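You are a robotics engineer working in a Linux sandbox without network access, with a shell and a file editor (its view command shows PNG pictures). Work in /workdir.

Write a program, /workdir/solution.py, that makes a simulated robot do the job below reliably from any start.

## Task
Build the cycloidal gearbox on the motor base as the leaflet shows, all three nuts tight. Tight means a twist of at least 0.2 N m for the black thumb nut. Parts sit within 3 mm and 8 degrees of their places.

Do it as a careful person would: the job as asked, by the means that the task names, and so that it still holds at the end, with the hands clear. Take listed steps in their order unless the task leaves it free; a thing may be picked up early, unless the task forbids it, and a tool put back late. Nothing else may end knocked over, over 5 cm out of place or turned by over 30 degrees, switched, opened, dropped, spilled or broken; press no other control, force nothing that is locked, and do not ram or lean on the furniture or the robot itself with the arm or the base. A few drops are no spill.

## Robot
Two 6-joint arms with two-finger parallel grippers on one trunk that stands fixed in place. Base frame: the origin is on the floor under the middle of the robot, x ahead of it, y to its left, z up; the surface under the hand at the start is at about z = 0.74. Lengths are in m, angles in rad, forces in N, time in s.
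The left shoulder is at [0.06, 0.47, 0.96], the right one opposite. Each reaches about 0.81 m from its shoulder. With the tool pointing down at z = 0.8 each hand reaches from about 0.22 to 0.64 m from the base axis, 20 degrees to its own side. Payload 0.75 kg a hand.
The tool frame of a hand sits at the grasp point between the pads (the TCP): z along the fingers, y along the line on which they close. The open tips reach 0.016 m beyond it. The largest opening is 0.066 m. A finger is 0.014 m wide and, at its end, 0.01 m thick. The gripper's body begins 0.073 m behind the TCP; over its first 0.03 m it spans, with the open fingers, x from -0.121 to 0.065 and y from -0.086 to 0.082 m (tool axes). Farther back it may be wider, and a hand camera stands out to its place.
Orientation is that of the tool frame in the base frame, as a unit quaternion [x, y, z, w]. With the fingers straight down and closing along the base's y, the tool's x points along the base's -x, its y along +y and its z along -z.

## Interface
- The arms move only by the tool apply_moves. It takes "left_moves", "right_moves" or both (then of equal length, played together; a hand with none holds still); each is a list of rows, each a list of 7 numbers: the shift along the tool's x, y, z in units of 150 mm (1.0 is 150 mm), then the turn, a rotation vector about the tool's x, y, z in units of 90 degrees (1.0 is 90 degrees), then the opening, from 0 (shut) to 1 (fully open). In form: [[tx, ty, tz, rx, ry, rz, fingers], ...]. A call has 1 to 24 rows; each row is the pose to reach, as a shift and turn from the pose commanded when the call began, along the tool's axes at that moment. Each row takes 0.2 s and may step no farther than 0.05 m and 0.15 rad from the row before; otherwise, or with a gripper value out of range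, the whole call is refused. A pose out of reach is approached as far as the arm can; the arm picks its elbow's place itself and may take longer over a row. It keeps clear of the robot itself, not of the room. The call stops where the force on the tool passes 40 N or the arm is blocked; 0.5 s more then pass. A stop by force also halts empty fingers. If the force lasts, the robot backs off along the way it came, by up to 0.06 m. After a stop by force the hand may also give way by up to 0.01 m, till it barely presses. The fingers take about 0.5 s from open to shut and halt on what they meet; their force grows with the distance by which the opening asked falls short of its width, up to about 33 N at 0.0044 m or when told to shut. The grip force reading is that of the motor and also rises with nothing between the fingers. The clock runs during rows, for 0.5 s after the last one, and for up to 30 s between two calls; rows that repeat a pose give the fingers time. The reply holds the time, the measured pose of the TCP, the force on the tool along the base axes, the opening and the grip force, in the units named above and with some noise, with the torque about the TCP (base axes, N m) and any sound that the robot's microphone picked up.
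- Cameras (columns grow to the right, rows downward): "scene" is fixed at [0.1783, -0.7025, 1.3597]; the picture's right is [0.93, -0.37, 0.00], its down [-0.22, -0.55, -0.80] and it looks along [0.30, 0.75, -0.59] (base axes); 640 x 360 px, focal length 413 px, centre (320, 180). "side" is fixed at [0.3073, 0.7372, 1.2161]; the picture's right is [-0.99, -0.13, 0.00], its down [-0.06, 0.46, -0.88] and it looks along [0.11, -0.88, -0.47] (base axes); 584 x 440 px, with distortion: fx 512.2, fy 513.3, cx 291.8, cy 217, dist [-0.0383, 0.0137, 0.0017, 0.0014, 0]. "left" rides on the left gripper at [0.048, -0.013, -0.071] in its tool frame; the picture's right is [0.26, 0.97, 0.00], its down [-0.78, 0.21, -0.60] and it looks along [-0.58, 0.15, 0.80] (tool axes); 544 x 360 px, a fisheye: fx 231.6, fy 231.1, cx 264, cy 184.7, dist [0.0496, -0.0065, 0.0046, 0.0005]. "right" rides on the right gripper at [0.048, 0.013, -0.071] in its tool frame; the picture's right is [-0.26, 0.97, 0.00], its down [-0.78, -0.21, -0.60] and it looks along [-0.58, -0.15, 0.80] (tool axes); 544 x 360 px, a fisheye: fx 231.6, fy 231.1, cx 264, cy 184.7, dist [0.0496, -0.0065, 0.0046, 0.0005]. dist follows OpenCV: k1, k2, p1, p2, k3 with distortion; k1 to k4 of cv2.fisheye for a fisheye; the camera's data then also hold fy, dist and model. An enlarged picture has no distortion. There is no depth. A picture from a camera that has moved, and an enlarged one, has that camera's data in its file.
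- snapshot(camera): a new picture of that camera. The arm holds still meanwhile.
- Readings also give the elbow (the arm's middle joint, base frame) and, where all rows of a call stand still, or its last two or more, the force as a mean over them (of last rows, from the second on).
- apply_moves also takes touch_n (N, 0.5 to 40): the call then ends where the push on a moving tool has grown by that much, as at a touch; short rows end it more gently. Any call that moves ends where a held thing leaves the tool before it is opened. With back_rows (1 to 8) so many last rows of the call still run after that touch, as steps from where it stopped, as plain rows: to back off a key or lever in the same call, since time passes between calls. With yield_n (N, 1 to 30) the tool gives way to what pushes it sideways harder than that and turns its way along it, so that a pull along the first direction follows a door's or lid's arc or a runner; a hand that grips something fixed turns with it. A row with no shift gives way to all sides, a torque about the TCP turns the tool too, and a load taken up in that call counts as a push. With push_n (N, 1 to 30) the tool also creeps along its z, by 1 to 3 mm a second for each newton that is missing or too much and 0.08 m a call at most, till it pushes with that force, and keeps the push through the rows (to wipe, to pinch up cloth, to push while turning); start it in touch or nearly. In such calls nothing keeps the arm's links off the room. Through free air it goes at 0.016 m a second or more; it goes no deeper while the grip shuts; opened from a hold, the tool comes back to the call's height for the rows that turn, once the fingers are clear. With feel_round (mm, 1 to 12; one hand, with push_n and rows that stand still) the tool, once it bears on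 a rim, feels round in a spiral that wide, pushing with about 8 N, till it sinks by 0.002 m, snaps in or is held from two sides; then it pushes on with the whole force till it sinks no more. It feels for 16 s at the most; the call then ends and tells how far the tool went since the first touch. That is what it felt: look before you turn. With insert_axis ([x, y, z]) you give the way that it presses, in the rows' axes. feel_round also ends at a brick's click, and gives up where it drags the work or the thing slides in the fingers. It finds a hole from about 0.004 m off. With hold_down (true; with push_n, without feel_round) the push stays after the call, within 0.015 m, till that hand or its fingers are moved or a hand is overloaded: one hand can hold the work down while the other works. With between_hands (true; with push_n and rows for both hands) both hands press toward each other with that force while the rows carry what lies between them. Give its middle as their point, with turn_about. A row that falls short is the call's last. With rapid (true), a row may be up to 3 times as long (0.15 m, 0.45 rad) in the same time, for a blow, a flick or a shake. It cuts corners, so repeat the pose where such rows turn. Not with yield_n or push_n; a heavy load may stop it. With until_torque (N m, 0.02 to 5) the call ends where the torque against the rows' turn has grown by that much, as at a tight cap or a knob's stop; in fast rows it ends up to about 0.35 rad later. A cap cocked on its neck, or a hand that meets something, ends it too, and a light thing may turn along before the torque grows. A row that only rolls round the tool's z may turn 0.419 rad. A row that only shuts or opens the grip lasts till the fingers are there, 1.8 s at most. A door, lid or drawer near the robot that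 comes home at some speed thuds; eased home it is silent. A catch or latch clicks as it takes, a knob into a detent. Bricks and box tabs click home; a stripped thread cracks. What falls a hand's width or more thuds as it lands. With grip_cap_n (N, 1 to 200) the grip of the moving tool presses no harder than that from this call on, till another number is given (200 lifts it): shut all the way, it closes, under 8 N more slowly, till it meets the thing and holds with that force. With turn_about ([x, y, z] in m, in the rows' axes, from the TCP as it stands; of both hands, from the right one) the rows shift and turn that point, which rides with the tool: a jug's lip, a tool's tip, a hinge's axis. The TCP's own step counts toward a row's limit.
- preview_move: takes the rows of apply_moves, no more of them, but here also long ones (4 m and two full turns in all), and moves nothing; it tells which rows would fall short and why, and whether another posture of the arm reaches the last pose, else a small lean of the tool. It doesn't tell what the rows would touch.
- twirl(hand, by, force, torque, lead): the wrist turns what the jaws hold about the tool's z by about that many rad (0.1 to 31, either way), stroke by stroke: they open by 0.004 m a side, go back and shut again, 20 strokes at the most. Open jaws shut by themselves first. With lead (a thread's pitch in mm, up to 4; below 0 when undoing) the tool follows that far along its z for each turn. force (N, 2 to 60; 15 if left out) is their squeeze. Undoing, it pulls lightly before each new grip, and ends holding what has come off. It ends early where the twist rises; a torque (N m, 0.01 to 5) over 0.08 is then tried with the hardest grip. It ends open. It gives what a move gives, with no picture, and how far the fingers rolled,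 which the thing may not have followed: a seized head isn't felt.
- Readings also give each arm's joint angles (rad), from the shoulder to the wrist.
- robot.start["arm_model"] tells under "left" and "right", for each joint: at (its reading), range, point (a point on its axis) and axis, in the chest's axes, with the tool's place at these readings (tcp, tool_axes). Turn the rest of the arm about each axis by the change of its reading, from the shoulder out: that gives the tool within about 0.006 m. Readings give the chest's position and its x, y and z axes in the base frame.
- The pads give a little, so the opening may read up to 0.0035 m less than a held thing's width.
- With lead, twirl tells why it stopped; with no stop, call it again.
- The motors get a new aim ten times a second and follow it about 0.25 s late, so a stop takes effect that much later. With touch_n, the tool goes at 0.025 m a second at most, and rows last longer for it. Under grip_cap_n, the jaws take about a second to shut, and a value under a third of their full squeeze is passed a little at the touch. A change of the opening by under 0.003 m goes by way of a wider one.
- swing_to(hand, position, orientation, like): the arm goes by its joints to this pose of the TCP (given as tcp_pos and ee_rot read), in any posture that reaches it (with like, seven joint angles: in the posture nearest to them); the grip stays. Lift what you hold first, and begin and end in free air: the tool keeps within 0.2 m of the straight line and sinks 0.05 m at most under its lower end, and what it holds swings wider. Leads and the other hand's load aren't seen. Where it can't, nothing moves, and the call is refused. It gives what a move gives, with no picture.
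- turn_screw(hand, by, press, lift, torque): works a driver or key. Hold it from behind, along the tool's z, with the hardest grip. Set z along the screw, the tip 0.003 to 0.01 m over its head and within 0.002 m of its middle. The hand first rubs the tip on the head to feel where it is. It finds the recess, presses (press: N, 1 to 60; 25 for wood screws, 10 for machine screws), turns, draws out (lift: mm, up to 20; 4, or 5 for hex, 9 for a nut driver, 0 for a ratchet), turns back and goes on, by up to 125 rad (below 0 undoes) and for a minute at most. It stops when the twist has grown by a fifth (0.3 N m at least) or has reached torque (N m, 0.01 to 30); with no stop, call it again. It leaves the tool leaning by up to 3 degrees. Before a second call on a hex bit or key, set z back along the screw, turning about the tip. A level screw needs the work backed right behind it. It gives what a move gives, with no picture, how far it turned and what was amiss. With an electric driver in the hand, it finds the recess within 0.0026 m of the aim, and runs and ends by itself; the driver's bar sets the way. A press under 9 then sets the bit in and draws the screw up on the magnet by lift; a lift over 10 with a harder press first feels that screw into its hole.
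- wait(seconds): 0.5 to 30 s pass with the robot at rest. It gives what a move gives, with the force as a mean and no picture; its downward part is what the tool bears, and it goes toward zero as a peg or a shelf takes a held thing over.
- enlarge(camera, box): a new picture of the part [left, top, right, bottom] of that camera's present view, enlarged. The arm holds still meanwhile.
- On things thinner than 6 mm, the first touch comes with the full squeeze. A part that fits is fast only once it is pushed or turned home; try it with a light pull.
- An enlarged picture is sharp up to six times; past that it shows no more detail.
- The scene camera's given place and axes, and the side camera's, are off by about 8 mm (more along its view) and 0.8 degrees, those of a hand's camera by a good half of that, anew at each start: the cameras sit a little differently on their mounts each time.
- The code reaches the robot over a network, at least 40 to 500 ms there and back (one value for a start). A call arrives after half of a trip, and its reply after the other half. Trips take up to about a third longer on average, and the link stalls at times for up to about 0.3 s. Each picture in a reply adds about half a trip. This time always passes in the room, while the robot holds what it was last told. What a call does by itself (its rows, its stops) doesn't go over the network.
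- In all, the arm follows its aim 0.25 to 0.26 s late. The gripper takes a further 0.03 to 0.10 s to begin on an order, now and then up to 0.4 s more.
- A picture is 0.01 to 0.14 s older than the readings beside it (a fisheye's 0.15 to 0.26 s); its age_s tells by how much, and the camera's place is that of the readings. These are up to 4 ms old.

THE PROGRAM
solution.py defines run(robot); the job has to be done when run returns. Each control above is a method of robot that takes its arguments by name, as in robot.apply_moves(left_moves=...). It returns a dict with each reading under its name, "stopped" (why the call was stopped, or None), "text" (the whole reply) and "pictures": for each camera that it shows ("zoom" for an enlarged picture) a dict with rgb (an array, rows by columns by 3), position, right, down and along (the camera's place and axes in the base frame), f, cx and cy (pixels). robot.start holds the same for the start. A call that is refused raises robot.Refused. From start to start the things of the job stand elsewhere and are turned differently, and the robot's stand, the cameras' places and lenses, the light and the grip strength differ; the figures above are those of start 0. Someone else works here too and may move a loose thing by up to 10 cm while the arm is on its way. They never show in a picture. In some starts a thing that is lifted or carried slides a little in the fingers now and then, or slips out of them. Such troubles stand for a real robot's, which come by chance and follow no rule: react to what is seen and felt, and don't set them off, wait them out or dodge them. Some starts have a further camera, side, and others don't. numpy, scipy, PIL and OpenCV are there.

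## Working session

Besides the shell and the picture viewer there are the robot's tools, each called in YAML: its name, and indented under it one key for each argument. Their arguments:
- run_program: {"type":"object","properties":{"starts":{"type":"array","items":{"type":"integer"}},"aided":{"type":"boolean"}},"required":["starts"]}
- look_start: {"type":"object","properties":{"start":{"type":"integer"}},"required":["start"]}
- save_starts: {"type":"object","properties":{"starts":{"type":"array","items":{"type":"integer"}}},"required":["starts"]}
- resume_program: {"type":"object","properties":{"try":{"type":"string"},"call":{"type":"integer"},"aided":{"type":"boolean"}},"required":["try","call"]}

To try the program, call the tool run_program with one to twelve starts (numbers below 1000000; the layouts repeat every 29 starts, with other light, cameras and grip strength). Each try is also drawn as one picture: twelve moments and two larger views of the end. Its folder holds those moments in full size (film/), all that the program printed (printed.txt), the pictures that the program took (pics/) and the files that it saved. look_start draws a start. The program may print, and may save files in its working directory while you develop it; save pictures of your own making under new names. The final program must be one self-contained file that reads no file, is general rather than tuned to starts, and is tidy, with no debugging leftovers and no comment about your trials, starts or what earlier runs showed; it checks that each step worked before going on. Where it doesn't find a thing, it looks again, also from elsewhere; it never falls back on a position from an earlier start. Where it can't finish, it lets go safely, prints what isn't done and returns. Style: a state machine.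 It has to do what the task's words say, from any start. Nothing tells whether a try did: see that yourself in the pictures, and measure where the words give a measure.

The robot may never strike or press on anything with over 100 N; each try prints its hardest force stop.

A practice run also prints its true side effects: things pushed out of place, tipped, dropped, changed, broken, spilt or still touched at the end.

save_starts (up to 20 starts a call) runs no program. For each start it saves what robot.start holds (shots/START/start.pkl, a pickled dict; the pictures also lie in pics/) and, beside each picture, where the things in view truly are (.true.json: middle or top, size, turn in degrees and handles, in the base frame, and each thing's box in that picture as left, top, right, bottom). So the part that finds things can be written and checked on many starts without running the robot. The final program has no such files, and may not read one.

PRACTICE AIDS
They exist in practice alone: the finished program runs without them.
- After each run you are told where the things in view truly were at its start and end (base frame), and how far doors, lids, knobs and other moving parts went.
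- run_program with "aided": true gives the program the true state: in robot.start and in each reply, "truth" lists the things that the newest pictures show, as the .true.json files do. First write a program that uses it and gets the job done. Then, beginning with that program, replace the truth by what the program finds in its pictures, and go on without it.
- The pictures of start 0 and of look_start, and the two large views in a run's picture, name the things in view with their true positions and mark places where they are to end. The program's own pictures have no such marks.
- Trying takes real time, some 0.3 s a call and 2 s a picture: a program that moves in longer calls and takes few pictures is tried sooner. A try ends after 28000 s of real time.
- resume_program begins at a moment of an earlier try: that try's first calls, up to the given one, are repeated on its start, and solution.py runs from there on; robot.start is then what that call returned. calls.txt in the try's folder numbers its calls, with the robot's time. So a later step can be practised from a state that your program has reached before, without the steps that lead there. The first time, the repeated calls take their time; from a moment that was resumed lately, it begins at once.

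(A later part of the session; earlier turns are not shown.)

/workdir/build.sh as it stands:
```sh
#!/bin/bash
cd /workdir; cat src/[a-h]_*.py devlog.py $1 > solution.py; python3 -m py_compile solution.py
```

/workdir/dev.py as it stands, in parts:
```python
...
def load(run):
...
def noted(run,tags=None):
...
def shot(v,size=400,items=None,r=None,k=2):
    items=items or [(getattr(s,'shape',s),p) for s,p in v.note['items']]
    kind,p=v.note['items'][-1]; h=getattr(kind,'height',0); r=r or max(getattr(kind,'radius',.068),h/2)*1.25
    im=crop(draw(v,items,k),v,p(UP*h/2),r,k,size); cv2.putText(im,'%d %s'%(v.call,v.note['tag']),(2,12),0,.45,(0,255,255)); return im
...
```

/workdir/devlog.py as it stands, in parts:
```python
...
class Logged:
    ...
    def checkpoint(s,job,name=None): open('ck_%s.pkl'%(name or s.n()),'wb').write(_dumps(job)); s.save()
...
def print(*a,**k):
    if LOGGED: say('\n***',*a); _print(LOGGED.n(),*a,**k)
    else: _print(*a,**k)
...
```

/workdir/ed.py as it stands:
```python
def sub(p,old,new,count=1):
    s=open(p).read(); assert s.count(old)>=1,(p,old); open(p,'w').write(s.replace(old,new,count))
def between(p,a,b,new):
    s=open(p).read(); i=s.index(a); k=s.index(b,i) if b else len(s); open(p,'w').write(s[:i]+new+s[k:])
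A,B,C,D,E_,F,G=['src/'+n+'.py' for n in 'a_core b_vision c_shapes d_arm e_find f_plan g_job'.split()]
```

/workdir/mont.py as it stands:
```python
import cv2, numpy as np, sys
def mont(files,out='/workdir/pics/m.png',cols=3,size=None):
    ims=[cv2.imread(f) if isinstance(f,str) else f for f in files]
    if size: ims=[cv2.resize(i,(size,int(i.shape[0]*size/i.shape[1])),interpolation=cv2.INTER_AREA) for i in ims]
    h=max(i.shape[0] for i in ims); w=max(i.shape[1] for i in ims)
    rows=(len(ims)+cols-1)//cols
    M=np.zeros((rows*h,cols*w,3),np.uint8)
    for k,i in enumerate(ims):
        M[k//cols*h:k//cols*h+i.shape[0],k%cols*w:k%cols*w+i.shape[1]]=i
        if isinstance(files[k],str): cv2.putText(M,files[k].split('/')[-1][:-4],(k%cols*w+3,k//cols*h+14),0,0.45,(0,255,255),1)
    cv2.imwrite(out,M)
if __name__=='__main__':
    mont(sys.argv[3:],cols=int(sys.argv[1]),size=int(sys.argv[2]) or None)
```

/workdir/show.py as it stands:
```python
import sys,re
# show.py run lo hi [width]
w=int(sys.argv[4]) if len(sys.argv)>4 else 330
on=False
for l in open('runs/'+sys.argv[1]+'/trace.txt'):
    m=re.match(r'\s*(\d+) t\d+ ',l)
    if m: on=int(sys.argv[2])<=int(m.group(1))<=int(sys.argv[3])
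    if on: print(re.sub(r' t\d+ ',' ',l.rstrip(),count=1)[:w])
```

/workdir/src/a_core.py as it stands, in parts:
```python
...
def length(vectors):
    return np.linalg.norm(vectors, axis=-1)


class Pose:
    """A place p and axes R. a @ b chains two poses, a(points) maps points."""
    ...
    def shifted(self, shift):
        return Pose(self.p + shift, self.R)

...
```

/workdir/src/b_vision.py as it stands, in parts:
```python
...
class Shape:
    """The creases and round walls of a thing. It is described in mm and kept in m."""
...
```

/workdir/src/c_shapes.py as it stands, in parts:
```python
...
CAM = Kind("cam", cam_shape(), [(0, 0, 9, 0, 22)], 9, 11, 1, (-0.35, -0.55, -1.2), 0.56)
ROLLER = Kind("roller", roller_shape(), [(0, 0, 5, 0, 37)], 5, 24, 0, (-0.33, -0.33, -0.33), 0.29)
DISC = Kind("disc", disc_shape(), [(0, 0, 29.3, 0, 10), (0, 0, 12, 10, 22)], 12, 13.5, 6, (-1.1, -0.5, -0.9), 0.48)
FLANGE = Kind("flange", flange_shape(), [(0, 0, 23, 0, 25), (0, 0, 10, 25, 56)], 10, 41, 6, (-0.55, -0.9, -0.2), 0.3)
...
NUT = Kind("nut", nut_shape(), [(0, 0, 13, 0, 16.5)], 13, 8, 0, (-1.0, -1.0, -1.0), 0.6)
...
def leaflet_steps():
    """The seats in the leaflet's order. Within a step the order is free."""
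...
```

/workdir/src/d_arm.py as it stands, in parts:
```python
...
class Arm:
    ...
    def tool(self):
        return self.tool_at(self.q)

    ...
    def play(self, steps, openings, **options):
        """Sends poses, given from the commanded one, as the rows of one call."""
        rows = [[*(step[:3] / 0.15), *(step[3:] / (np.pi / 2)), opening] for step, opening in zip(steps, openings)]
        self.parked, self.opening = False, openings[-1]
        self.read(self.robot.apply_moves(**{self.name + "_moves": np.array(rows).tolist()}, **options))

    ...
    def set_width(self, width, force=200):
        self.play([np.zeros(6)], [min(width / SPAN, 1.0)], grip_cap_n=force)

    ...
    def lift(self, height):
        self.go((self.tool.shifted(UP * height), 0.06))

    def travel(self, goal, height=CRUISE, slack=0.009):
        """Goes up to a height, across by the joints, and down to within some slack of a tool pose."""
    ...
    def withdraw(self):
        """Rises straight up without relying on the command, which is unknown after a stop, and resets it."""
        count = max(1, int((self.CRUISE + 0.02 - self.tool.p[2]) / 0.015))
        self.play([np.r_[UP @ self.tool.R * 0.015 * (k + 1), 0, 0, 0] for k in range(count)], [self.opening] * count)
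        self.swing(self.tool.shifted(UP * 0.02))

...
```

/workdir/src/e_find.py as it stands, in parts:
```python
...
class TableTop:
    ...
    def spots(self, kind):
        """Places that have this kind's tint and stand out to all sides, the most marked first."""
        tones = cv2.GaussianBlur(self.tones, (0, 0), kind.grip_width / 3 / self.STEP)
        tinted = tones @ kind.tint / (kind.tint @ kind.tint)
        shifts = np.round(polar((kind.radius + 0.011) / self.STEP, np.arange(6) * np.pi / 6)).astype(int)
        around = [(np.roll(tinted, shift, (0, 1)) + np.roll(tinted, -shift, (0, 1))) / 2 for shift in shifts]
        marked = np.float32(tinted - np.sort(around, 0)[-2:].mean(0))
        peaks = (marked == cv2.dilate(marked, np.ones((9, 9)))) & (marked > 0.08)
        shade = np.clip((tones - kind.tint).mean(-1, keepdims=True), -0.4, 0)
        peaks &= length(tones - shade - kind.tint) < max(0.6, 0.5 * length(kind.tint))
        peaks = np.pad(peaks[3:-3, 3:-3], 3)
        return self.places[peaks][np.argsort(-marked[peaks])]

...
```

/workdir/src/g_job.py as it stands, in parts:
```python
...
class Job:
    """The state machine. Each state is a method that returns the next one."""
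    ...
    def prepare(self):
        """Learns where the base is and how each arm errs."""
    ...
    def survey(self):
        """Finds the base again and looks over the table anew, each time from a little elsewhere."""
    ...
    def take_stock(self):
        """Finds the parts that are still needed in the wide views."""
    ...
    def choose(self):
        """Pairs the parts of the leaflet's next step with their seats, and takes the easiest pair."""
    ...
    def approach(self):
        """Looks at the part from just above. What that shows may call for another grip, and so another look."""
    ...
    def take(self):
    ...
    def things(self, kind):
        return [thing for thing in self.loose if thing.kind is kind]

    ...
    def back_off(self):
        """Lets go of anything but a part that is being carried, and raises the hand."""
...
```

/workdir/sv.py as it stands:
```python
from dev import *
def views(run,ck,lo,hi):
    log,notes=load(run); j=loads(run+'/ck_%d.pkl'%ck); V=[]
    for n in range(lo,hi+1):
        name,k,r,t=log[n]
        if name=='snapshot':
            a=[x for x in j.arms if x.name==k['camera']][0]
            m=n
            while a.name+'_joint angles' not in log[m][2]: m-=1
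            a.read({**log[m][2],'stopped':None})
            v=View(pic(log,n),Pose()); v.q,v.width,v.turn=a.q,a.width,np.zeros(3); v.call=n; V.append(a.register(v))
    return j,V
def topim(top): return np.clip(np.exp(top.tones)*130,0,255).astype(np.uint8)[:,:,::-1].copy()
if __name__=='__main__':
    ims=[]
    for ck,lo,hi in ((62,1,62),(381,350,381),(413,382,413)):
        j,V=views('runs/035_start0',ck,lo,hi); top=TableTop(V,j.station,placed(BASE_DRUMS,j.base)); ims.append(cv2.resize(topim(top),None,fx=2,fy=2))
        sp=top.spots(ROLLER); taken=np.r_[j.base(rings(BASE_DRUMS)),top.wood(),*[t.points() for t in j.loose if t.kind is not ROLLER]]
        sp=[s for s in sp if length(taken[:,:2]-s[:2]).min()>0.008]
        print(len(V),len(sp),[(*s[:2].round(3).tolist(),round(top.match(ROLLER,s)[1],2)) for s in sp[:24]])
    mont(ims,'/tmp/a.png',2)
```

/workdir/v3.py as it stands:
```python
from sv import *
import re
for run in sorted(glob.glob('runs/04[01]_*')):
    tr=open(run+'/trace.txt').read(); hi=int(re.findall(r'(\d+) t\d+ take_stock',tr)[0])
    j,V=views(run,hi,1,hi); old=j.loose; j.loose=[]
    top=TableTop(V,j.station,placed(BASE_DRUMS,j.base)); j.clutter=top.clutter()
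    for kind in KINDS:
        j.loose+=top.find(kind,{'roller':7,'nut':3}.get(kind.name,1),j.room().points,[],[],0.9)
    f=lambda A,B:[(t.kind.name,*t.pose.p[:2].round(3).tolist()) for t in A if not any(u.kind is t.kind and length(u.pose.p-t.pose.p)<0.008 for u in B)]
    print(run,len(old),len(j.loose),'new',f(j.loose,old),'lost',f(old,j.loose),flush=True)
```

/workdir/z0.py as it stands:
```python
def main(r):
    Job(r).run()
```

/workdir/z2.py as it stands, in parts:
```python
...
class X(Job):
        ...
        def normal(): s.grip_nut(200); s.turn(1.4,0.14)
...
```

```bash
cd /workdir; python3 - <<'E'
from ed import *
sub(E_,"peaks = np.pad(peaks[3:-3, 3:-3], 3)","peaks = np.pad(peaks[3:-15, 3:-10], ((3, 15), (3, 10)))")
E
python3 v3.py; ./build.sh z0.py
```

```text
runs/040_start14 14 13 new [] lost [('flange', 0.692, 0.296)]
runs/040_start15 13 14 new [('roller', 0.604, 0.075)] lost []
runs/040_start19 14 14 new [('roller', 0.509, 0.22)] lost [('roller', 0.761, 0.327)]
runs/040_start2 14 14 new [] lost []
runs/041_start17 13 13 new [] lost []
runs/041_start3 14 14 new [] lost []
runs/041_start43 13 13 new [] lost []
runs/041_start48 14 14 new [] lost []
```

```bash
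cd /workdir; python3 - <<'E'
from ed import *
sub(E_,"peaks = np.pad(peaks[3:-15, 3:-10], ((3, 15), (3, 10)))","peaks = np.pad(peaks[3:-6, 3:-10], ((3, 6), (3, 10)))")
E
python3 v3.py; ./build.sh z0.py
```

```text
runs/040_start14 14 14 new [] lost []
runs/040_start15 13 14 new [('roller', 0.604, 0.075)] lost []
runs/040_start19 14 14 new [('roller', 0.509, 0.22)] lost [('roller', 0.761, 0.327)]
runs/040_start2 14 14 new [] lost []
runs/041_start17 13 13 new [] lost []
runs/041_start3 14 14 new [] lost []
runs/041_start43 13 14 new [('flange', 0.693, 0.294)] lost []
runs/041_start48 14 14 new [] lost []
```

run_program:
  starts: [20,21,22,23]

```text
start 20: the program ran to its end; ended at 1585 s after 607 calls; force stops 0; side effects: none; picture: runs/042_start20/film.png
truly, at the start (base frame, m): brass cam middle [0.443, 0.249, 0.751], turned -30.0 degrees; steel roller middle [0.497, 0.255, 0.758], turned 46.0 degrees; steel roller middle [0.497, 0.43, 0.758], turned -176.0 degrees; steel roller middle [0.662, 0.175, 0.758], turned -16.0 degrees; steel roller middle [0.488, 0.306, 0.758], turned 174.0 degrees; steel roller middle [0.296, 0.1, 0.758], turned -111.0 degrees; steel roller middle [0.357, 0.154, 0.758], turned 144.0 degrees; steel roller middle [0.433, 0.319, 0.758], turned -90.0 degrees; green lobed disc middle [0.623, 0.266, 0.751], turned -36.0 degrees; purple output flange middle [0.587, 0.119, 0.768], turned 118.0 degrees; clear cover middle [0.579, -0.059, 0.75], turned 179.0 degrees; black thumb nut middle [0.341, 0.019, 0.748], turned 111.0 degrees; black thumb nut middle [0.467, -0.138, 0.748], turned -47.0 degrees; black thumb nut middle [0.419, -0.025, 0.748], turned 71.0 degrees; motor base middle [0.455, 0.13, 0.795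], turned -90.0 degrees; roller holder middle [0.34, 0.32, 0.749], turned -90.0 degrees
truly, at the end (base frame, m): steel roller middle [0.455, 0.097, 0.812], turned 76.0 degrees; steel roller middle [0.441, 0.16, 0.812], turned -166.0 degrees; steel roller middle [0.481, 0.109, 0.812], turned 53.0 degrees; steel roller middle [0.469, 0.16, 0.812], turned 166.0 degrees; steel roller middle [0.43, 0.109, 0.812], turned -163.0 degrees; steel roller middle [0.487, 0.137, 0.812], turned 152.0 degrees; steel roller middle [0.423, 0.137, 0.812], turned -93.0 degrees; green lobed disc middle [0.455, 0.128, 0.815], turned -87.0 degrees; purple output flange middle [0.587, 0.119, 0.768], turned 118.0 degrees; clear cover middle [0.579, -0.059, 0.75], turned 179.0 degrees; black thumb nut middle [0.341, 0.019, 0.748], turned 111.0 degrees; black thumb nut middle [0.467, -0.138, 0.748], turned -47.0 degrees; black thumb nut middle [0.419, -0.025, 0.748], turned 71.0 degrees; brass collet middle [0.335, -0.34, 0.766], turned -90.0 degrees; roller holder middle [0.34, 0.32, 0.749], turned -90.0 degrees; blue lock pin middle [0.331, 0.608, 0.755], turned -90.0 degrees
76 Setback: stopped in row 9 (left hand): the held thing left the tool; the commanded pose is now the measured one
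135 Setback: the cam stops 15 mm short of its seat
316 Setback: the disc is not in the fingers
352 Setback: the disc is not where it was seen
389 Setback: the disc is not where it was seen
427 Setback: the disc is not where it was seen
462 Setback: the disc is not where it was seen
495 Setback: no disc is found
528 Setback: no disc is found
562 Setback: no disc is found
599 Setback: the disc is not where it was seen
607 Not done: 1 x disc, 1 x flange, 1 x cover, 3 x nut
607 calls 607 real 1917 s

start 21: the program ran to its end; ended at 1091 s after 362 calls; force stops 0; side effects: none; picture: runs/042_start21/film.png
truly, at the start (base frame, m): brass cam middle [0.442, 0.105, 0.751], turned -109.0 degrees; steel roller middle [0.568, -0.003, 0.758], turned -93.0 degrees; steel roller middle [0.479, 0.161, 0.758], turned 113.0 degrees; steel roller middle [0.283, -0.147, 0.758], turned 115.0 degrees; steel roller middle [0.328, -0.052, 0.758], turned 168.0 degrees; steel roller middle [0.593, -0.11, 0.758], turned -69.0 degrees; steel roller middle [0.598, -0.075, 0.758], turned 39.0 degrees; steel roller middle [0.273, -0.072, 0.758], turned -41.0 degrees; green lobed disc middle [0.577, 0.153, 0.751], turned 60.0 degrees; purple output flange middle [0.309, -0.002, 0.768], turned -17.0 degrees; clear cover middle [0.58, -0.235, 0.75], turned -31.0 degrees; black thumb nut middle [0.363, -0.234, 0.748], turned -6.0 degrees; black thumb nut middle [0.327, -0.334, 0.748], turned -145.0 degrees; black thumb nut middle [0.443, -0.223, 0.748], turned 162.0 degrees; roller holder middle [0.34, 0.12, 0.749], turned -90.0 degrees; motor base middle [0.455, -0.07, 0.795], turned -90.0 degrees
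truly, at the end (base frame, m): brass cam middle [0.389, 0.099, 0.749], turned 74.0 degrees; steel roller middle [0.568, -0.003, 0.758], turned -93.0 degrees; steel roller middle [0.479, 0.161, 0.758], turned 113.0 degrees; steel roller middle [0.283, -0.147, 0.758], turned 115.0 degrees; steel roller middle [0.328, -0.052, 0.758], turned 168.0 degrees; steel roller middle [0.593, -0.11, 0.758], turned -69.0 degrees; steel roller middle [0.598, -0.075, 0.758], turned 39.0 degrees; steel roller middle [0.273, -0.072, 0.758], turned -41.0 degrees; green lobed disc middle [0.577, 0.153, 0.751], turned 60.0 degrees; purple output flange middle [0.309, -0.002, 0.768], turned -17.0 degrees; clear cover middle [0.58, -0.235, 0.75], turned -31.0 degrees; black thumb nut middle [0.363, -0.234, 0.748], turned -6.0 degrees; black thumb nut middle [0.327, -0.334, 0.748], turned -145.0 degrees; black thumb nut middle [0.443, -0.223, 0.748], turned 162.0 degrees; blue lock pin middle [0.331, 0.408, 0.755], turned -90.0 degrees; blue lock pin middle [0.331, 0.452, 0.755], turned -90.0 degrees
71 Setback: the cam is not in the fingers
108 Setback: the cam is not where it was seen
144 Setback: the cam is not where it was seen
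180 Setback: the cam is not where it was seen
213 Setback: no cam is found
249 Setback: the cam is not where it was seen
283 Setback: no cam is found
316 Setback: no cam is found
354 Setback: the cam is not where it was seen
362 Not done: 1 x cam, 7 x roller, 1 x disc, 1 x flange, 1 x cover, 3 x nut
362 calls 362 real 1345 s

start 22: the program ran to its end; ended at 1849 s after 946 calls; force stops 0; side effects: none; picture: runs/042_start22/film.png
truly, at the start (base frame, m): brass cam middle [0.31, 0.055, 0.751], turned 165.0 degrees; steel roller middle [0.623, 0.153, 0.758], turned -86.0 degrees; steel roller middle [0.359, 0.164, 0.758], turned 98.0 degrees; steel roller middle [0.336, -0.053, 0.758], turned -129.0 degrees; steel roller middle [0.493, 0.279, 0.758], turned 166.0 degrees; steel roller middle [0.367, 0.375, 0.758], turned 152.0 degrees; steel roller middle [0.555, 0.006, 0.758], turned 82.0 degrees; steel roller middle [0.582, 0.171, 0.758], turned 74.0 degrees; green lobed disc middle [0.578, 0.076, 0.751], turned -91.0 degrees; purple output flange middle [0.555, 0.303, 0.768], turned -120.0 degrees; clear cover middle [0.318, -0.188, 0.75], turned 6.0 degrees; black thumb nut middle [0.548, -0.056, 0.748], turned -25.0 degrees; black thumb nut middle [0.268, 0.127, 0.748], turned -150.0 degrees; black thumb nut middle [0.485, -0.095, 0.748], turned -146.0 degrees; motor base middle [0.455, 0.08, 0.795], turned -90.0 degrees; roller holder middle [0.34, 0.27, 0.749], turned -90.0 degrees
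truly, at the end (base frame, m): brass cam middle [0.453, 0.076, 0.815], turned -93.0 degrees; steel roller middle [0.451, 0.045, 0.812], turned -169.0 degrees; steel roller middle [0.469, 0.107, 0.812], turned 104.0 degrees; steel roller middle [0.486, 0.083, 0.812], turned -102.0 degrees; steel roller middle [0.422, 0.087, 0.812], turned 164.0 degrees; steel roller middle [0.441, 0.108, 0.812], turned 158.0 degrees; steel roller middle [0.478, 0.056, 0.812], turned 75.0 degrees; steel roller middle [0.426, 0.059, 0.812], turned 31.0 degrees; green lobed disc middle [0.453, 0.076, 0.815], turned -154.0 degrees; purple output flange middle [0.453, 0.078, 0.834], turned -154.0 degrees; clear cover middle [0.446, 0.068, 0.842], turned 147.0 degrees; black thumb nut middle [0.427, 0.13, 0.846], turned -25.0 degrees; black thumb nut middle [0.511, 0.075, 0.846], turned -104.0 degrees; black thumb nut middle [0.421, 0.03, 0.846], turned -138.0 degrees; brass collet middle [0.335, -0.39, 0.766], turned -90.0 degrees; blue lock pin middle [0.331, 0.558, 0.755], turned -90.0 degrees
466 A nut is tight, at a twist of 0.34 N m.
686 Setback: the fingers of the left hand do not get round the part
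785 A nut is tight, at a twist of 0.34 N m.
944 A nut is tight, at a twist of 0.40 N m.
946 The gearbox is built and its three nuts are tight.
946 calls 946 real 3286 s

start 23: the program ran to its end; ended at 1549 s after 685 calls; force stops 0; side effects: none; picture: runs/042_start23/film.png
truly, at the start (base frame, m): brass cam middle [0.289, -0.205, 0.751], turned -60.0 degrees; steel roller middle [0.483, 0.157, 0.758], turned -110.0 degrees; steel roller middle [0.279, -0.048, 0.758], turned -98.0 degrees; steel roller middle [0.268, 0.092, 0.758], turned -80.0 degrees; steel roller middle [0.337, -0.238, 0.758], turned -131.0 degrees; steel roller middle [0.629, -0.069, 0.758], turned 57.0 degrees; steel roller middle [0.46, 0.108, 0.758], turned 102.0 degrees; steel roller middle [0.498, 0.085, 0.758], turned -38.0 degrees; green lobed disc middle [0.563, 0.055, 0.751], turned 149.0 degrees; purple output flange middle [0.549, 0.176, 0.768], turned 37.0 degrees; clear cover middle [0.557, -0.25, 0.75], turned 165.0 degrees; black thumb nut middle [0.321, -0.097, 0.748], turned 72.0 degrees; black thumb nut middle [0.264, 0.029, 0.748], turned 98.0 degrees; black thumb nut middle [0.312, -0.006, 0.748], turned 160.0 degrees; motor base middle [0.455, -0.07, 0.795], turned -90.0 degrees; roller holder middle [0.34, 0.12, 0.749], turned -90.0 degrees
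truly, at the end (base frame, m): brass cam middle [0.455, -0.071, 0.815], turned -87.0 degrees; steel roller middle [0.44, -0.04, 0.812], turned -130.0 degrees; steel roller middle [0.455, -0.102, 0.812], turned -159.0 degrees; steel roller middle [0.487, -0.062, 0.812], turned -159.0 degrees; steel roller middle [0.429, -0.09, 0.812], turned -109.0 degrees; steel roller middle [0.481, -0.09, 0.812], turned 147.0 degrees; steel roller middle [0.423, -0.062, 0.812], turned 92.0 degrees; steel roller middle [0.469, -0.039, 0.812], turned -36.0 degrees; green lobed disc middle [0.455, -0.071, 0.815], turned 151.0 degrees; purple output flange middle [0.455, -0.069, 0.834], turned -29.0 degrees; clear cover middle [0.449, -0.08, 0.842], turned 150.0 degrees; black thumb nut middle [0.426, -0.019, 0.846], turned 11.0 degrees; black thumb nut middle [0.426, -0.12, 0.846], turned 59.0 degrees; black thumb nut middle [0.513, -0.069, 0.846], turned 105.0 degrees; blue lock pin middle [0.33, 0.408, 0.755], turned -90.0 degrees; pin rest middle [0.333, 0.43, 0.748], turned -90.0 degrees
440 A nut is tight, at a twist of 0.39 N m.
561 A nut is tight, at a twist of 0.42 N m.
683 A nut is tight, at a twist of 0.45 N m.
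685 The gearbox is built and its three nuts are tight.
685 calls 685 real 2548 s
```

```bash
cd /workdir; python3 show.py 042_start20 62 160 700; echo; python3 show.py 042_start20 295 430 600; echo; python3 show.py 042_start21 60 185 600
```

```text
  67 take_stock [('co', 0.577, -0.047), ('di', 0.622, 0.267), ('fl', 0.586, 0.119), ('ca', 0.441, 0.249), ('nu', 0.34, 0.018), ('nu', 0.418, -0.025), ('nu', 0.466, -0.139), ('ro', 0.66, 0.175), ('ro', 0.355, 0.154), ('ro', 0.295, 0.101), ('ro', 0.495, 0.256), ('ro', 0.432, 0.318), ('ro', 0.487, 0.305), ('ro', 0.496, 0.43)]
67 choose plan left tilt 0.03 cost 0.0
  67 approach cam [0.441 0.249] look 0.87 (-0.4,1.6,1.2,2613.8) plan left tilt 0.09 cost 0.0
  69 take go (1.5,-1.1,2.1) look 0.89 (-0.3,-0.0,-0.6,14.1) go (0.5,-1.3,1.3) w17.2 go (-0.7,0.2,-1.3)
  74 bring hand 0.89 (0.1,-1.3,0.2,3.2,-1.5) seat 0.4
*** Setback: stopped in row 9 (left hand): the held thing left the tool; the commanded pose is now the measured one
  76 recover w8.1
  80 survey
  110 take_stock [('co', 0.577, -0.047), ('di', 0.622, 0.264), ('fl', 0.587, 0.119), ('ca', 0.39, 0.305), ('nu', 0.466, -0.139), ('nu', 0.418, -0.025), ('nu', 0.34, 0.018), ('ro', 0.66, 0.175), ('ro', 0.296, 0.101), ('ro', 0.355, 0.154), ('ro', 0.495, 0.256), ('ro', 0.487, 0.306), ('ro', 0.433, 0.319), ('ro', 0.496, 0.43)]
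110 choose plan left tilt 0.00 cost 0.0
  111 approach cam [0.39  0.305] look 0.82 (-1.3,0.7,0.8,-1462.3) plan left tilt 0.00 cost 0.1
  113 take go (1.4,-0.3,0.6) look 0.84 (-0.5,0.2,-0.2,406.0) go (2.2,0.2,0.7) go (0.8,0.1,-0.2) w16.9 go (-1.4,-0.3,0.4)
  120 bring hand 0.86 (-0.0,-0.4,0.5,5.6,-76.1) seat 0.9
  123 insert hand 0.77 (-0.0,0.1,0.1,-5.6,92.3) base 0.78/503 (-0.2,0.2,0.1,-1.7) off (-0.0,-1.5,65.3,-6.2,9.7,-94.4) go (0.7,-0.4,-0.4) base 0.76/377 (-0.3,0.1,0.0,0.4) off (1.1,-0.6,37.7,5.5,-3.0,-3.2) go (0.4,-0.8,-0.9) go (-0.6,0.5,-1.6) go (1.4,-0.4,0.2) go (0.2,0.3,-1.5) go (0.6,0.2,3.5) go (2.2,0.6,3.0) go (2.9,0.5,7.4) go (2.9,0.4,7.1) hand 0.73 (-3.4,-0.2,-0.7,-168.3,500.7) base 0.77/291 (-0.2,0.2,-0.0,-0.5) off (0.1,0.5,15.5,-16.4,153.1,-499.5)
*** Setback: the cam stops 15 mm short of its seat
  135 recover
  138 bring hand 0.88 (1.6,0.2,0.0,73.7,-327.1) seat 1.8
  140 insert hand 0.83 (-0.1,0.0,-0.0,-3.7,-42.9) base 0.76/473 (0.3,-0.3,0.0,-0.1) off (0.3,-0.7,65.3,4.7,3.0,36.9) go (-0.5,-0.3,-0.5) base 0.76/398 (-0.3,0.3,-0.1,0.2) off (-0.3,-0.6,37.6,-0.7,6.1,2.2) go (0.9,0.1,-1.8) go (0.2,-0.3,1.7) go (0.4,-0.2,-0.8) go (-0.3,0.4,-1.1) go (-0.1,0.4,-1.2) go (-0.1,0.4,-0.3) go (-0.1,0.5,1.0) go (0.1,0.3,3.9) hand 0.77 (-0.9,0.3,0.3,-32.0,-39.3) base 0.79/304 (-0.2,-0.0,-0.2,2.3) off (-0.5,0.0,0.7,-6.0,28.0,35.8) w22.9 go (-0.2,0.3,-1.1)
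  154 inspect base 0.77/434 (0.4,-0.0,0.1,-2.2) seated 0.81 (-0.2,0.2,0.7,5.9)
155 choose plan left tilt 0.00 cost 0.0
  155 approach roller [0.433 0.319] look 0.74 (-0.6,0.8,-1.3,-0.0) plan left tilt 0.00 cost 0.0
  159 take go (0.4,0.4,1.5) look 0.77 (-1.1,-0.0,0.2,0.0) go (1.3,-1.6,1.1) go (1.6,-1.5,1.8) go (1.4,-0.2,-0.1) go (-0.7,0.1,-0.2) w8.8 go (-0.6,0.1,-1.3)

  303 inspect base 0.69/1163 (0.0,-0.2,0.5,-2.6) seated 0.61 (0.3,0.0,-0.2,0.0)
304 choose plan left tilt 0.18 cost 0.1
  304 approach disc [0.622 0.264] look 0.83 (-0.0,1.9,0.8,34.4) plan left tilt 0.18 cost 0.1
  307 take go (0.2,0.5,-2.6) look 0.87 (0.0,-0.1,-0.2,0.8) go (-1.7,0.5,-3.3) go (0.5,0.1,0.5) w22.5 go (-0.2,0.6,-2.7)
  313 bring hand 0.84 (-0.4,-0.3,-0.2,-0.8,-0.1) seat 0.7
  315 insert
*** Setback: the disc is not in the fingers
  316 recover w7.6
  320 survey
  350 take_stock [('co', 0.577, -0.047), ('di', 0.466, -0.138), ('fl', 0.586, 0.12), ('nu', 0.418, -0.025), ('nu', 0.34, 0.019), ('nu', 0.466, -0.139)]
350 choose plan right tilt 0.00 cost 0.8
  350 approach disc [ 0.466 -0.138] look 0.22 (-0.3,-1.1,4.5,25.5)
*** Setback: the disc is not where it was seen
  352 recover
  355 survey
  386 take_stock [('co', 0.576, -0.047), ('di', 0.417, -0.026), ('fl', 0.586, 0.12), ('nu', 0.466, -0.139), ('nu', 0.34, 0.018), ('nu', 0.418, -0.025)]
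386 choose plan left tilt 0.23 cost 1.1
  386 approach disc [ 0.417 -0.026] look 0.25 (0.4,1.1,-2.2,-23.9)
*** Setback: the disc is not where it was seen
  389 recover
  392 survey
  423 take_stock [('co', 0.577, -0.047), ('di', 0.341, 0.019), ('fl', 0.586, 0.12), ('nu', 0.466, -0.139), ('nu', 0.418, -0.025), ('nu', 0.34, 0.018)]
423 choose plan left tilt 0.04 cost 0.8
  424 approach disc [0.341 0.019] look 0.27 (1.9,4.1,3.6,751.4)
*** Setback: the disc is not where it was seen
  427 recover
  430 survey

  61 take_stock [('co', 0.572, -0.251), ('di', 0.578, 0.148), ('fl', 0.31, -0.003), ('ca', 0.443, 0.101), ('nu', 0.362, -0.237), ('nu', 0.443, -0.227), ('nu', 0.326, -0.337), ('ro', 0.568, -0.007), ('ro', 0.274, -0.074), ('ro', 0.328, -0.053), ('ro', 0.599, -0.079), ('ro', 0.592, -0.116), ('ro', 0.282, -0.149), ('ro', 0.48, 0.158)]
61 choose plan left tilt 0.47 cost 0.7
  61 approach cam [0.443 0.101] look 0.88 (2.2,0.9,1.5,1223.4) plan left tilt 0.47 cost 0.7 look 0.89 (-0.3,0.0,0.2,-7.1) plan left tilt 0.47 cost 0.7
  66 take go (0.8,-0.4,1.3) look 0.89 (0.1,0.2,-0.2,43.8) go (0.2,0.6,0.2) w16.8 go (-1.2,0.7,-1.0)
  71 bring
*** Setback: the cam is not in the fingers
  71 recover w7.8
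  75 survey
  105 take_stock [('co', 0.572, -0.251), ('di', 0.58, 0.148), ('fl', 0.31, -0.003), ('ca', 0.44, -0.228), ('nu', 0.362, -0.237), ('nu', 0.325, -0.337), ('nu', 0.443, -0.227), ('ro', 0.57, -0.008), ('ro', 0.328, -0.055), ('ro', 0.594, -0.115), ('ro', 0.482, 0.157), ('ro', 0.599, -0.08), ('ro', 0.274, -0.074), ('ro', 0.281, -0.148)]
105 choose plan right tilt 0.00 cost 2.6
  105 approach cam [ 0.44  -0.228] look 0.42 (5.8,7.1,-10.3,1113.1)
*** Setback: the cam is not where it was seen
  108 recover
  111 survey
  141 take_stock [('co', 0.572, -0.253), ('di', 0.578, 0.147), ('fl', 0.312, -0.004), ('ca', 0.365, -0.238), ('nu', 0.362, -0.237), ('nu', 0.443, -0.227), ('nu', 0.325, -0.337), ('ro', 0.57, -0.008), ('ro', 0.329, -0.053), ('ro', 0.593, -0.115), ('ro', 0.481, 0.157), ('ro', 0.599, -0.08), ('ro', 0.275, -0.074), ('ro', 0.282, -0.149)]
141 choose plan right tilt 0.02 cost 2.7
  142 approach cam [ 0.365 -0.238] look 0.49 (3.2,0.9,-8.0,2.7)
*** Setback: the cam is not where it was seen
  144 recover
  147 survey
  177 take_stock [('co', 0.572, -0.251), ('di', 0.58, 0.149), ('fl', 0.31, -0.003), ('ca', 0.328, -0.335), ('nu', 0.362, -0.237), ('nu', 0.443, -0.227), ('nu', 0.325, -0.337), ('ro', 0.284, -0.149), ('ro', 0.328, -0.053), ('ro', 0.273, -0.075), ('ro', 0.57, -0.007), ('ro', 0.599, -0.08), ('ro', 0.481, 0.158), ('ro', 0.594, -0.115)]
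177 choose plan right tilt 0.00 cost 2.7
  178 approach cam [ 0.328 -0.335] look 0.48 (0.3,-6.3,-3.0,-839.5)
*** Setback: the cam is not where it was seen
  180 recover
  183 survey
```

View /workdir/runs/042_start20/film.png

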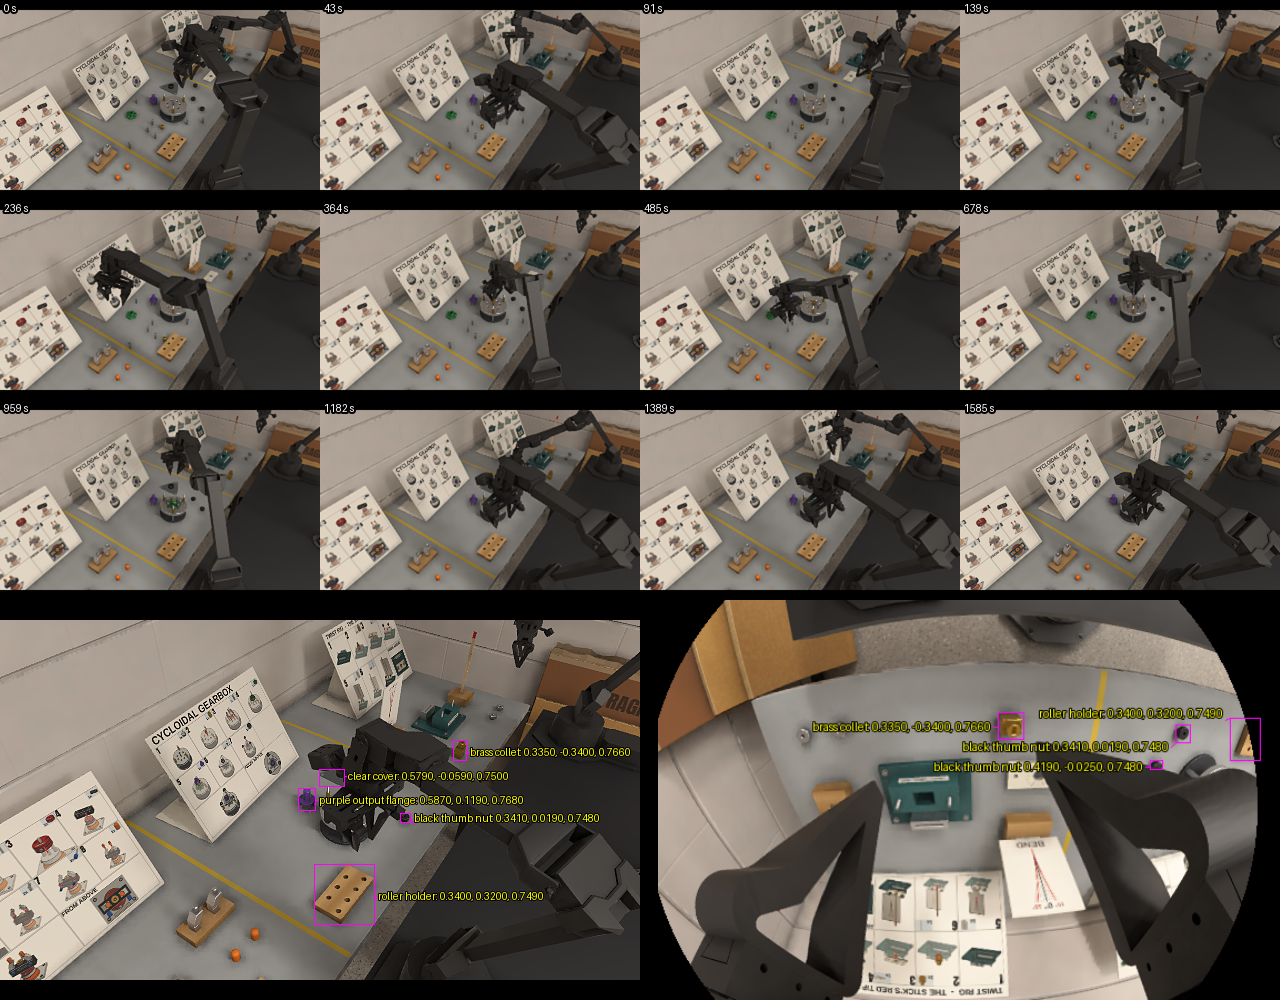

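```bash
cd /workdir; cat > v4.py <<'E'
from dev import *
for run,lo,hi in (('runs/042_start20',71,79),('runs/042_start20',311,318),('runs/042_start21',68,73)):
    log,notes=load(run)
    for n in range(lo,hi):
        name,k,r,t=log[n]; print(n,name,len(k.get('left_moves',[])),r.get('t'),r.get('left_tcp_pos'),r.get('left_width'),r.get('left_gripper_force'),r.get('stopped'),[l for l in r['text'].split('\n') if 'sound' in l or 'heard' in l])
    print()
ims=[v for v in noted('runs/042_start20',('look','hand')) if v.call<145]
mont([shot(v,300,items=[(Shape(),Pose())]) for v in ims],'/tmp/a.png',4)
E
python3 v4.py
```

```text
71 enlarge 0 None None None None None []
72 apply_moves 10 196.3 [0.4436, 0.2487, 0.7709] 0.0298 0.0 None []
73 apply_moves 1 197.5 [0.4434, 0.2486, 0.7707] 0.0172 23.9 None []
74 apply_moves 6 199.5 [0.4419, 0.2487, 0.8093] 0.0172 23.5 None []
75 enlarge 0 None None None None None []
76 apply_moves 14 203.4 [0.4405, 0.2469, 0.9361] 0.0 19.2 stopped in row 9 (left hand): the held thing left the tool; the commanded pose is now the measured one []
77 wait 0 204.7 [0.4402, 0.2472, 0.9356] 0.0 19.0 None []
78 apply_moves 1 206.1 [0.4407, 0.2475, 0.9354] 0.0081 0.0 None []

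311 apply_moves 4 752.6 [0.6228, 0.2679, 0.7719] 0.0355 0.0 None []
312 apply_moves 1 753.8 [0.6232, 0.2677, 0.7726] 0.0225 23.6 None []
313 apply_moves 6 755.7 [0.6229, 0.2681, 0.8097] 0.0225 24.1 None []
314 enlarge 0 None None None None None []
315 apply_moves 21 761.7 [0.4556, 0.1281, 0.9015] 0.0 18.8 None []
316 enlarge 0 None None None None None []
317 wait 0 763.5 [0.4553, 0.1282, 0.9008] 0.0 18.9 None []

68 enlarge 0 None None None None None []
69 apply_moves 9 194.4 [0.4442, 0.114, 0.7689] 0.0301 0.1 None []
70 apply_moves 1 195.7 [0.4463, 0.112, 0.7701] 0.0168 23.9 None []
71 apply_moves 6 197.7 [0.4446, 0.113, 0.8088] 0.0 19.0 None []
72 wait 0 199.1 [0.4451, 0.1131, 0.8095] 0.0 19.1 None []
```

View /tmp/a.png

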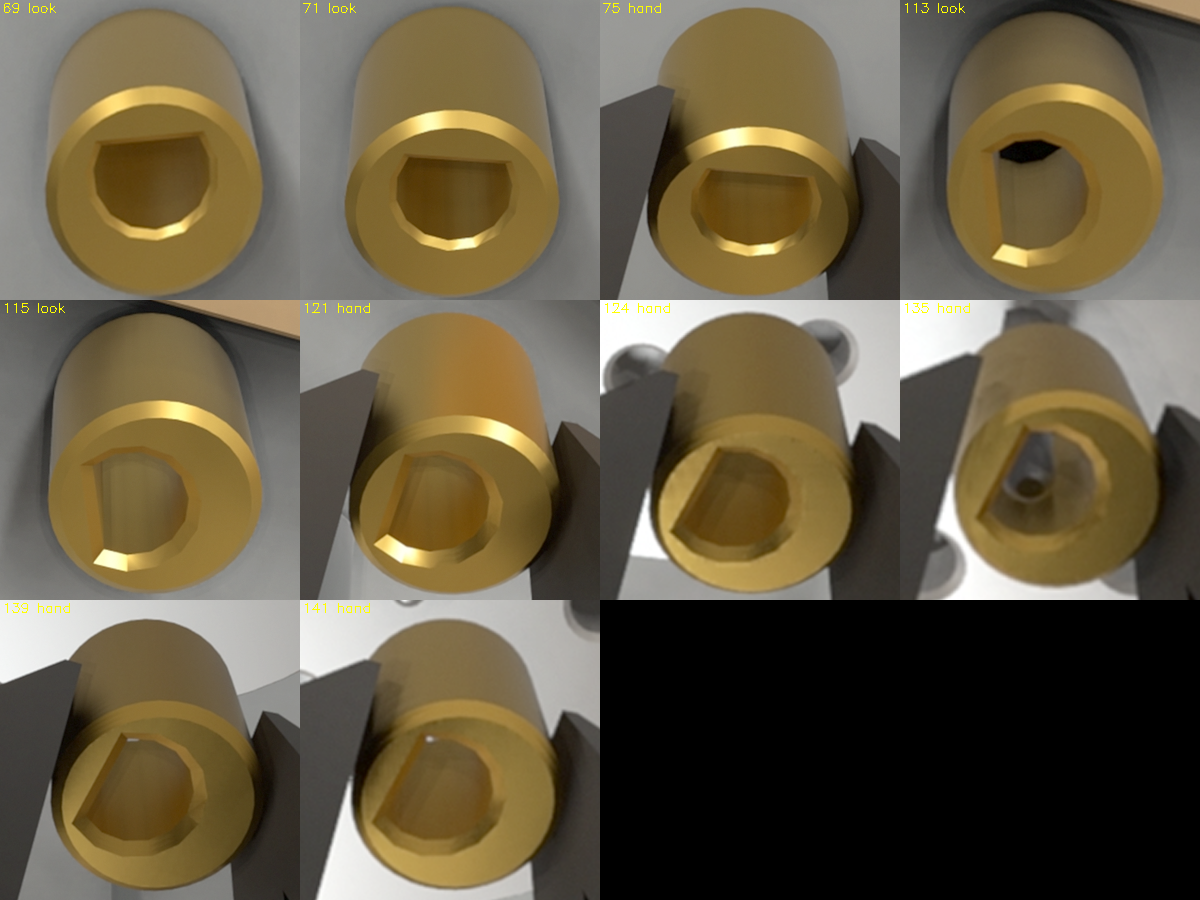

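```bash
cd /workdir; cat > z6.py <<'E'
def main(r):
    j=Job(r); j.prepare(); j.take_stock(); rng=np.random.default_rng(int(abs(j.base.p[1])*1e6))
    todo=[CAM,ROLLER,NUT,ROLLER,NUT,FLANGE,ROLLER,NUT,DISC]
    for n,kind in enumerate(todo):
        j.steps=[s for s in leaflet_steps() if s[0].kind is kind]; j.steps[0]=j.steps[0][:1] if kind is not ROLLER else [j.steps[0][n%7]]
        try:
            keep=j.things(kind)[1:]; j.loose=[t for t in j.loose if t not in keep]
            try: j.choose()
            finally: j.loose+=keep
            j.approach(); j.take(); a=j.arm
            mode=rng.choice(3,p=[.25,.55,.2]) if kind in (CAM,ROLLER,NUT) else 1
            if mode==1:
                a.lift(0.1+0.04*rng.random()); d=(j.base.p-a.tool.p)*[1,1,0]; d/=length(d)
                steps=[np.r_[(d*0.012*(k+1))@a.tool.R,0,0,0] for k in range(4)]
                a.play(steps,[0,1,1,1]); a.withdraw()
            else:
                if mode==2:
                    a.travel(a.tool.shifted(np.r_[(j.base@j.steps[0][0].pose).p[:2]-a.tool.p[:2]+rng.normal(0,.006,2),0.91-a.tool.p[2]]))
                a.set_width(0.05); a.lift(0.03)
            j.held=None; print('DROP',kind.name,mode,a.tool.p)
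        except (Trouble,r.Refused) as t:
            print('skip',kind.name,t); j.back_off()
    j.steps=leaflet_steps(); j.held=None; r.checkpoint(j,'before'); print('SURVEY')
    j.route=j.view=None; j.survey(); j.take_stock(); r.checkpoint(j,'after')
E
./build.sh z6.py
```

```text
(no output)
```

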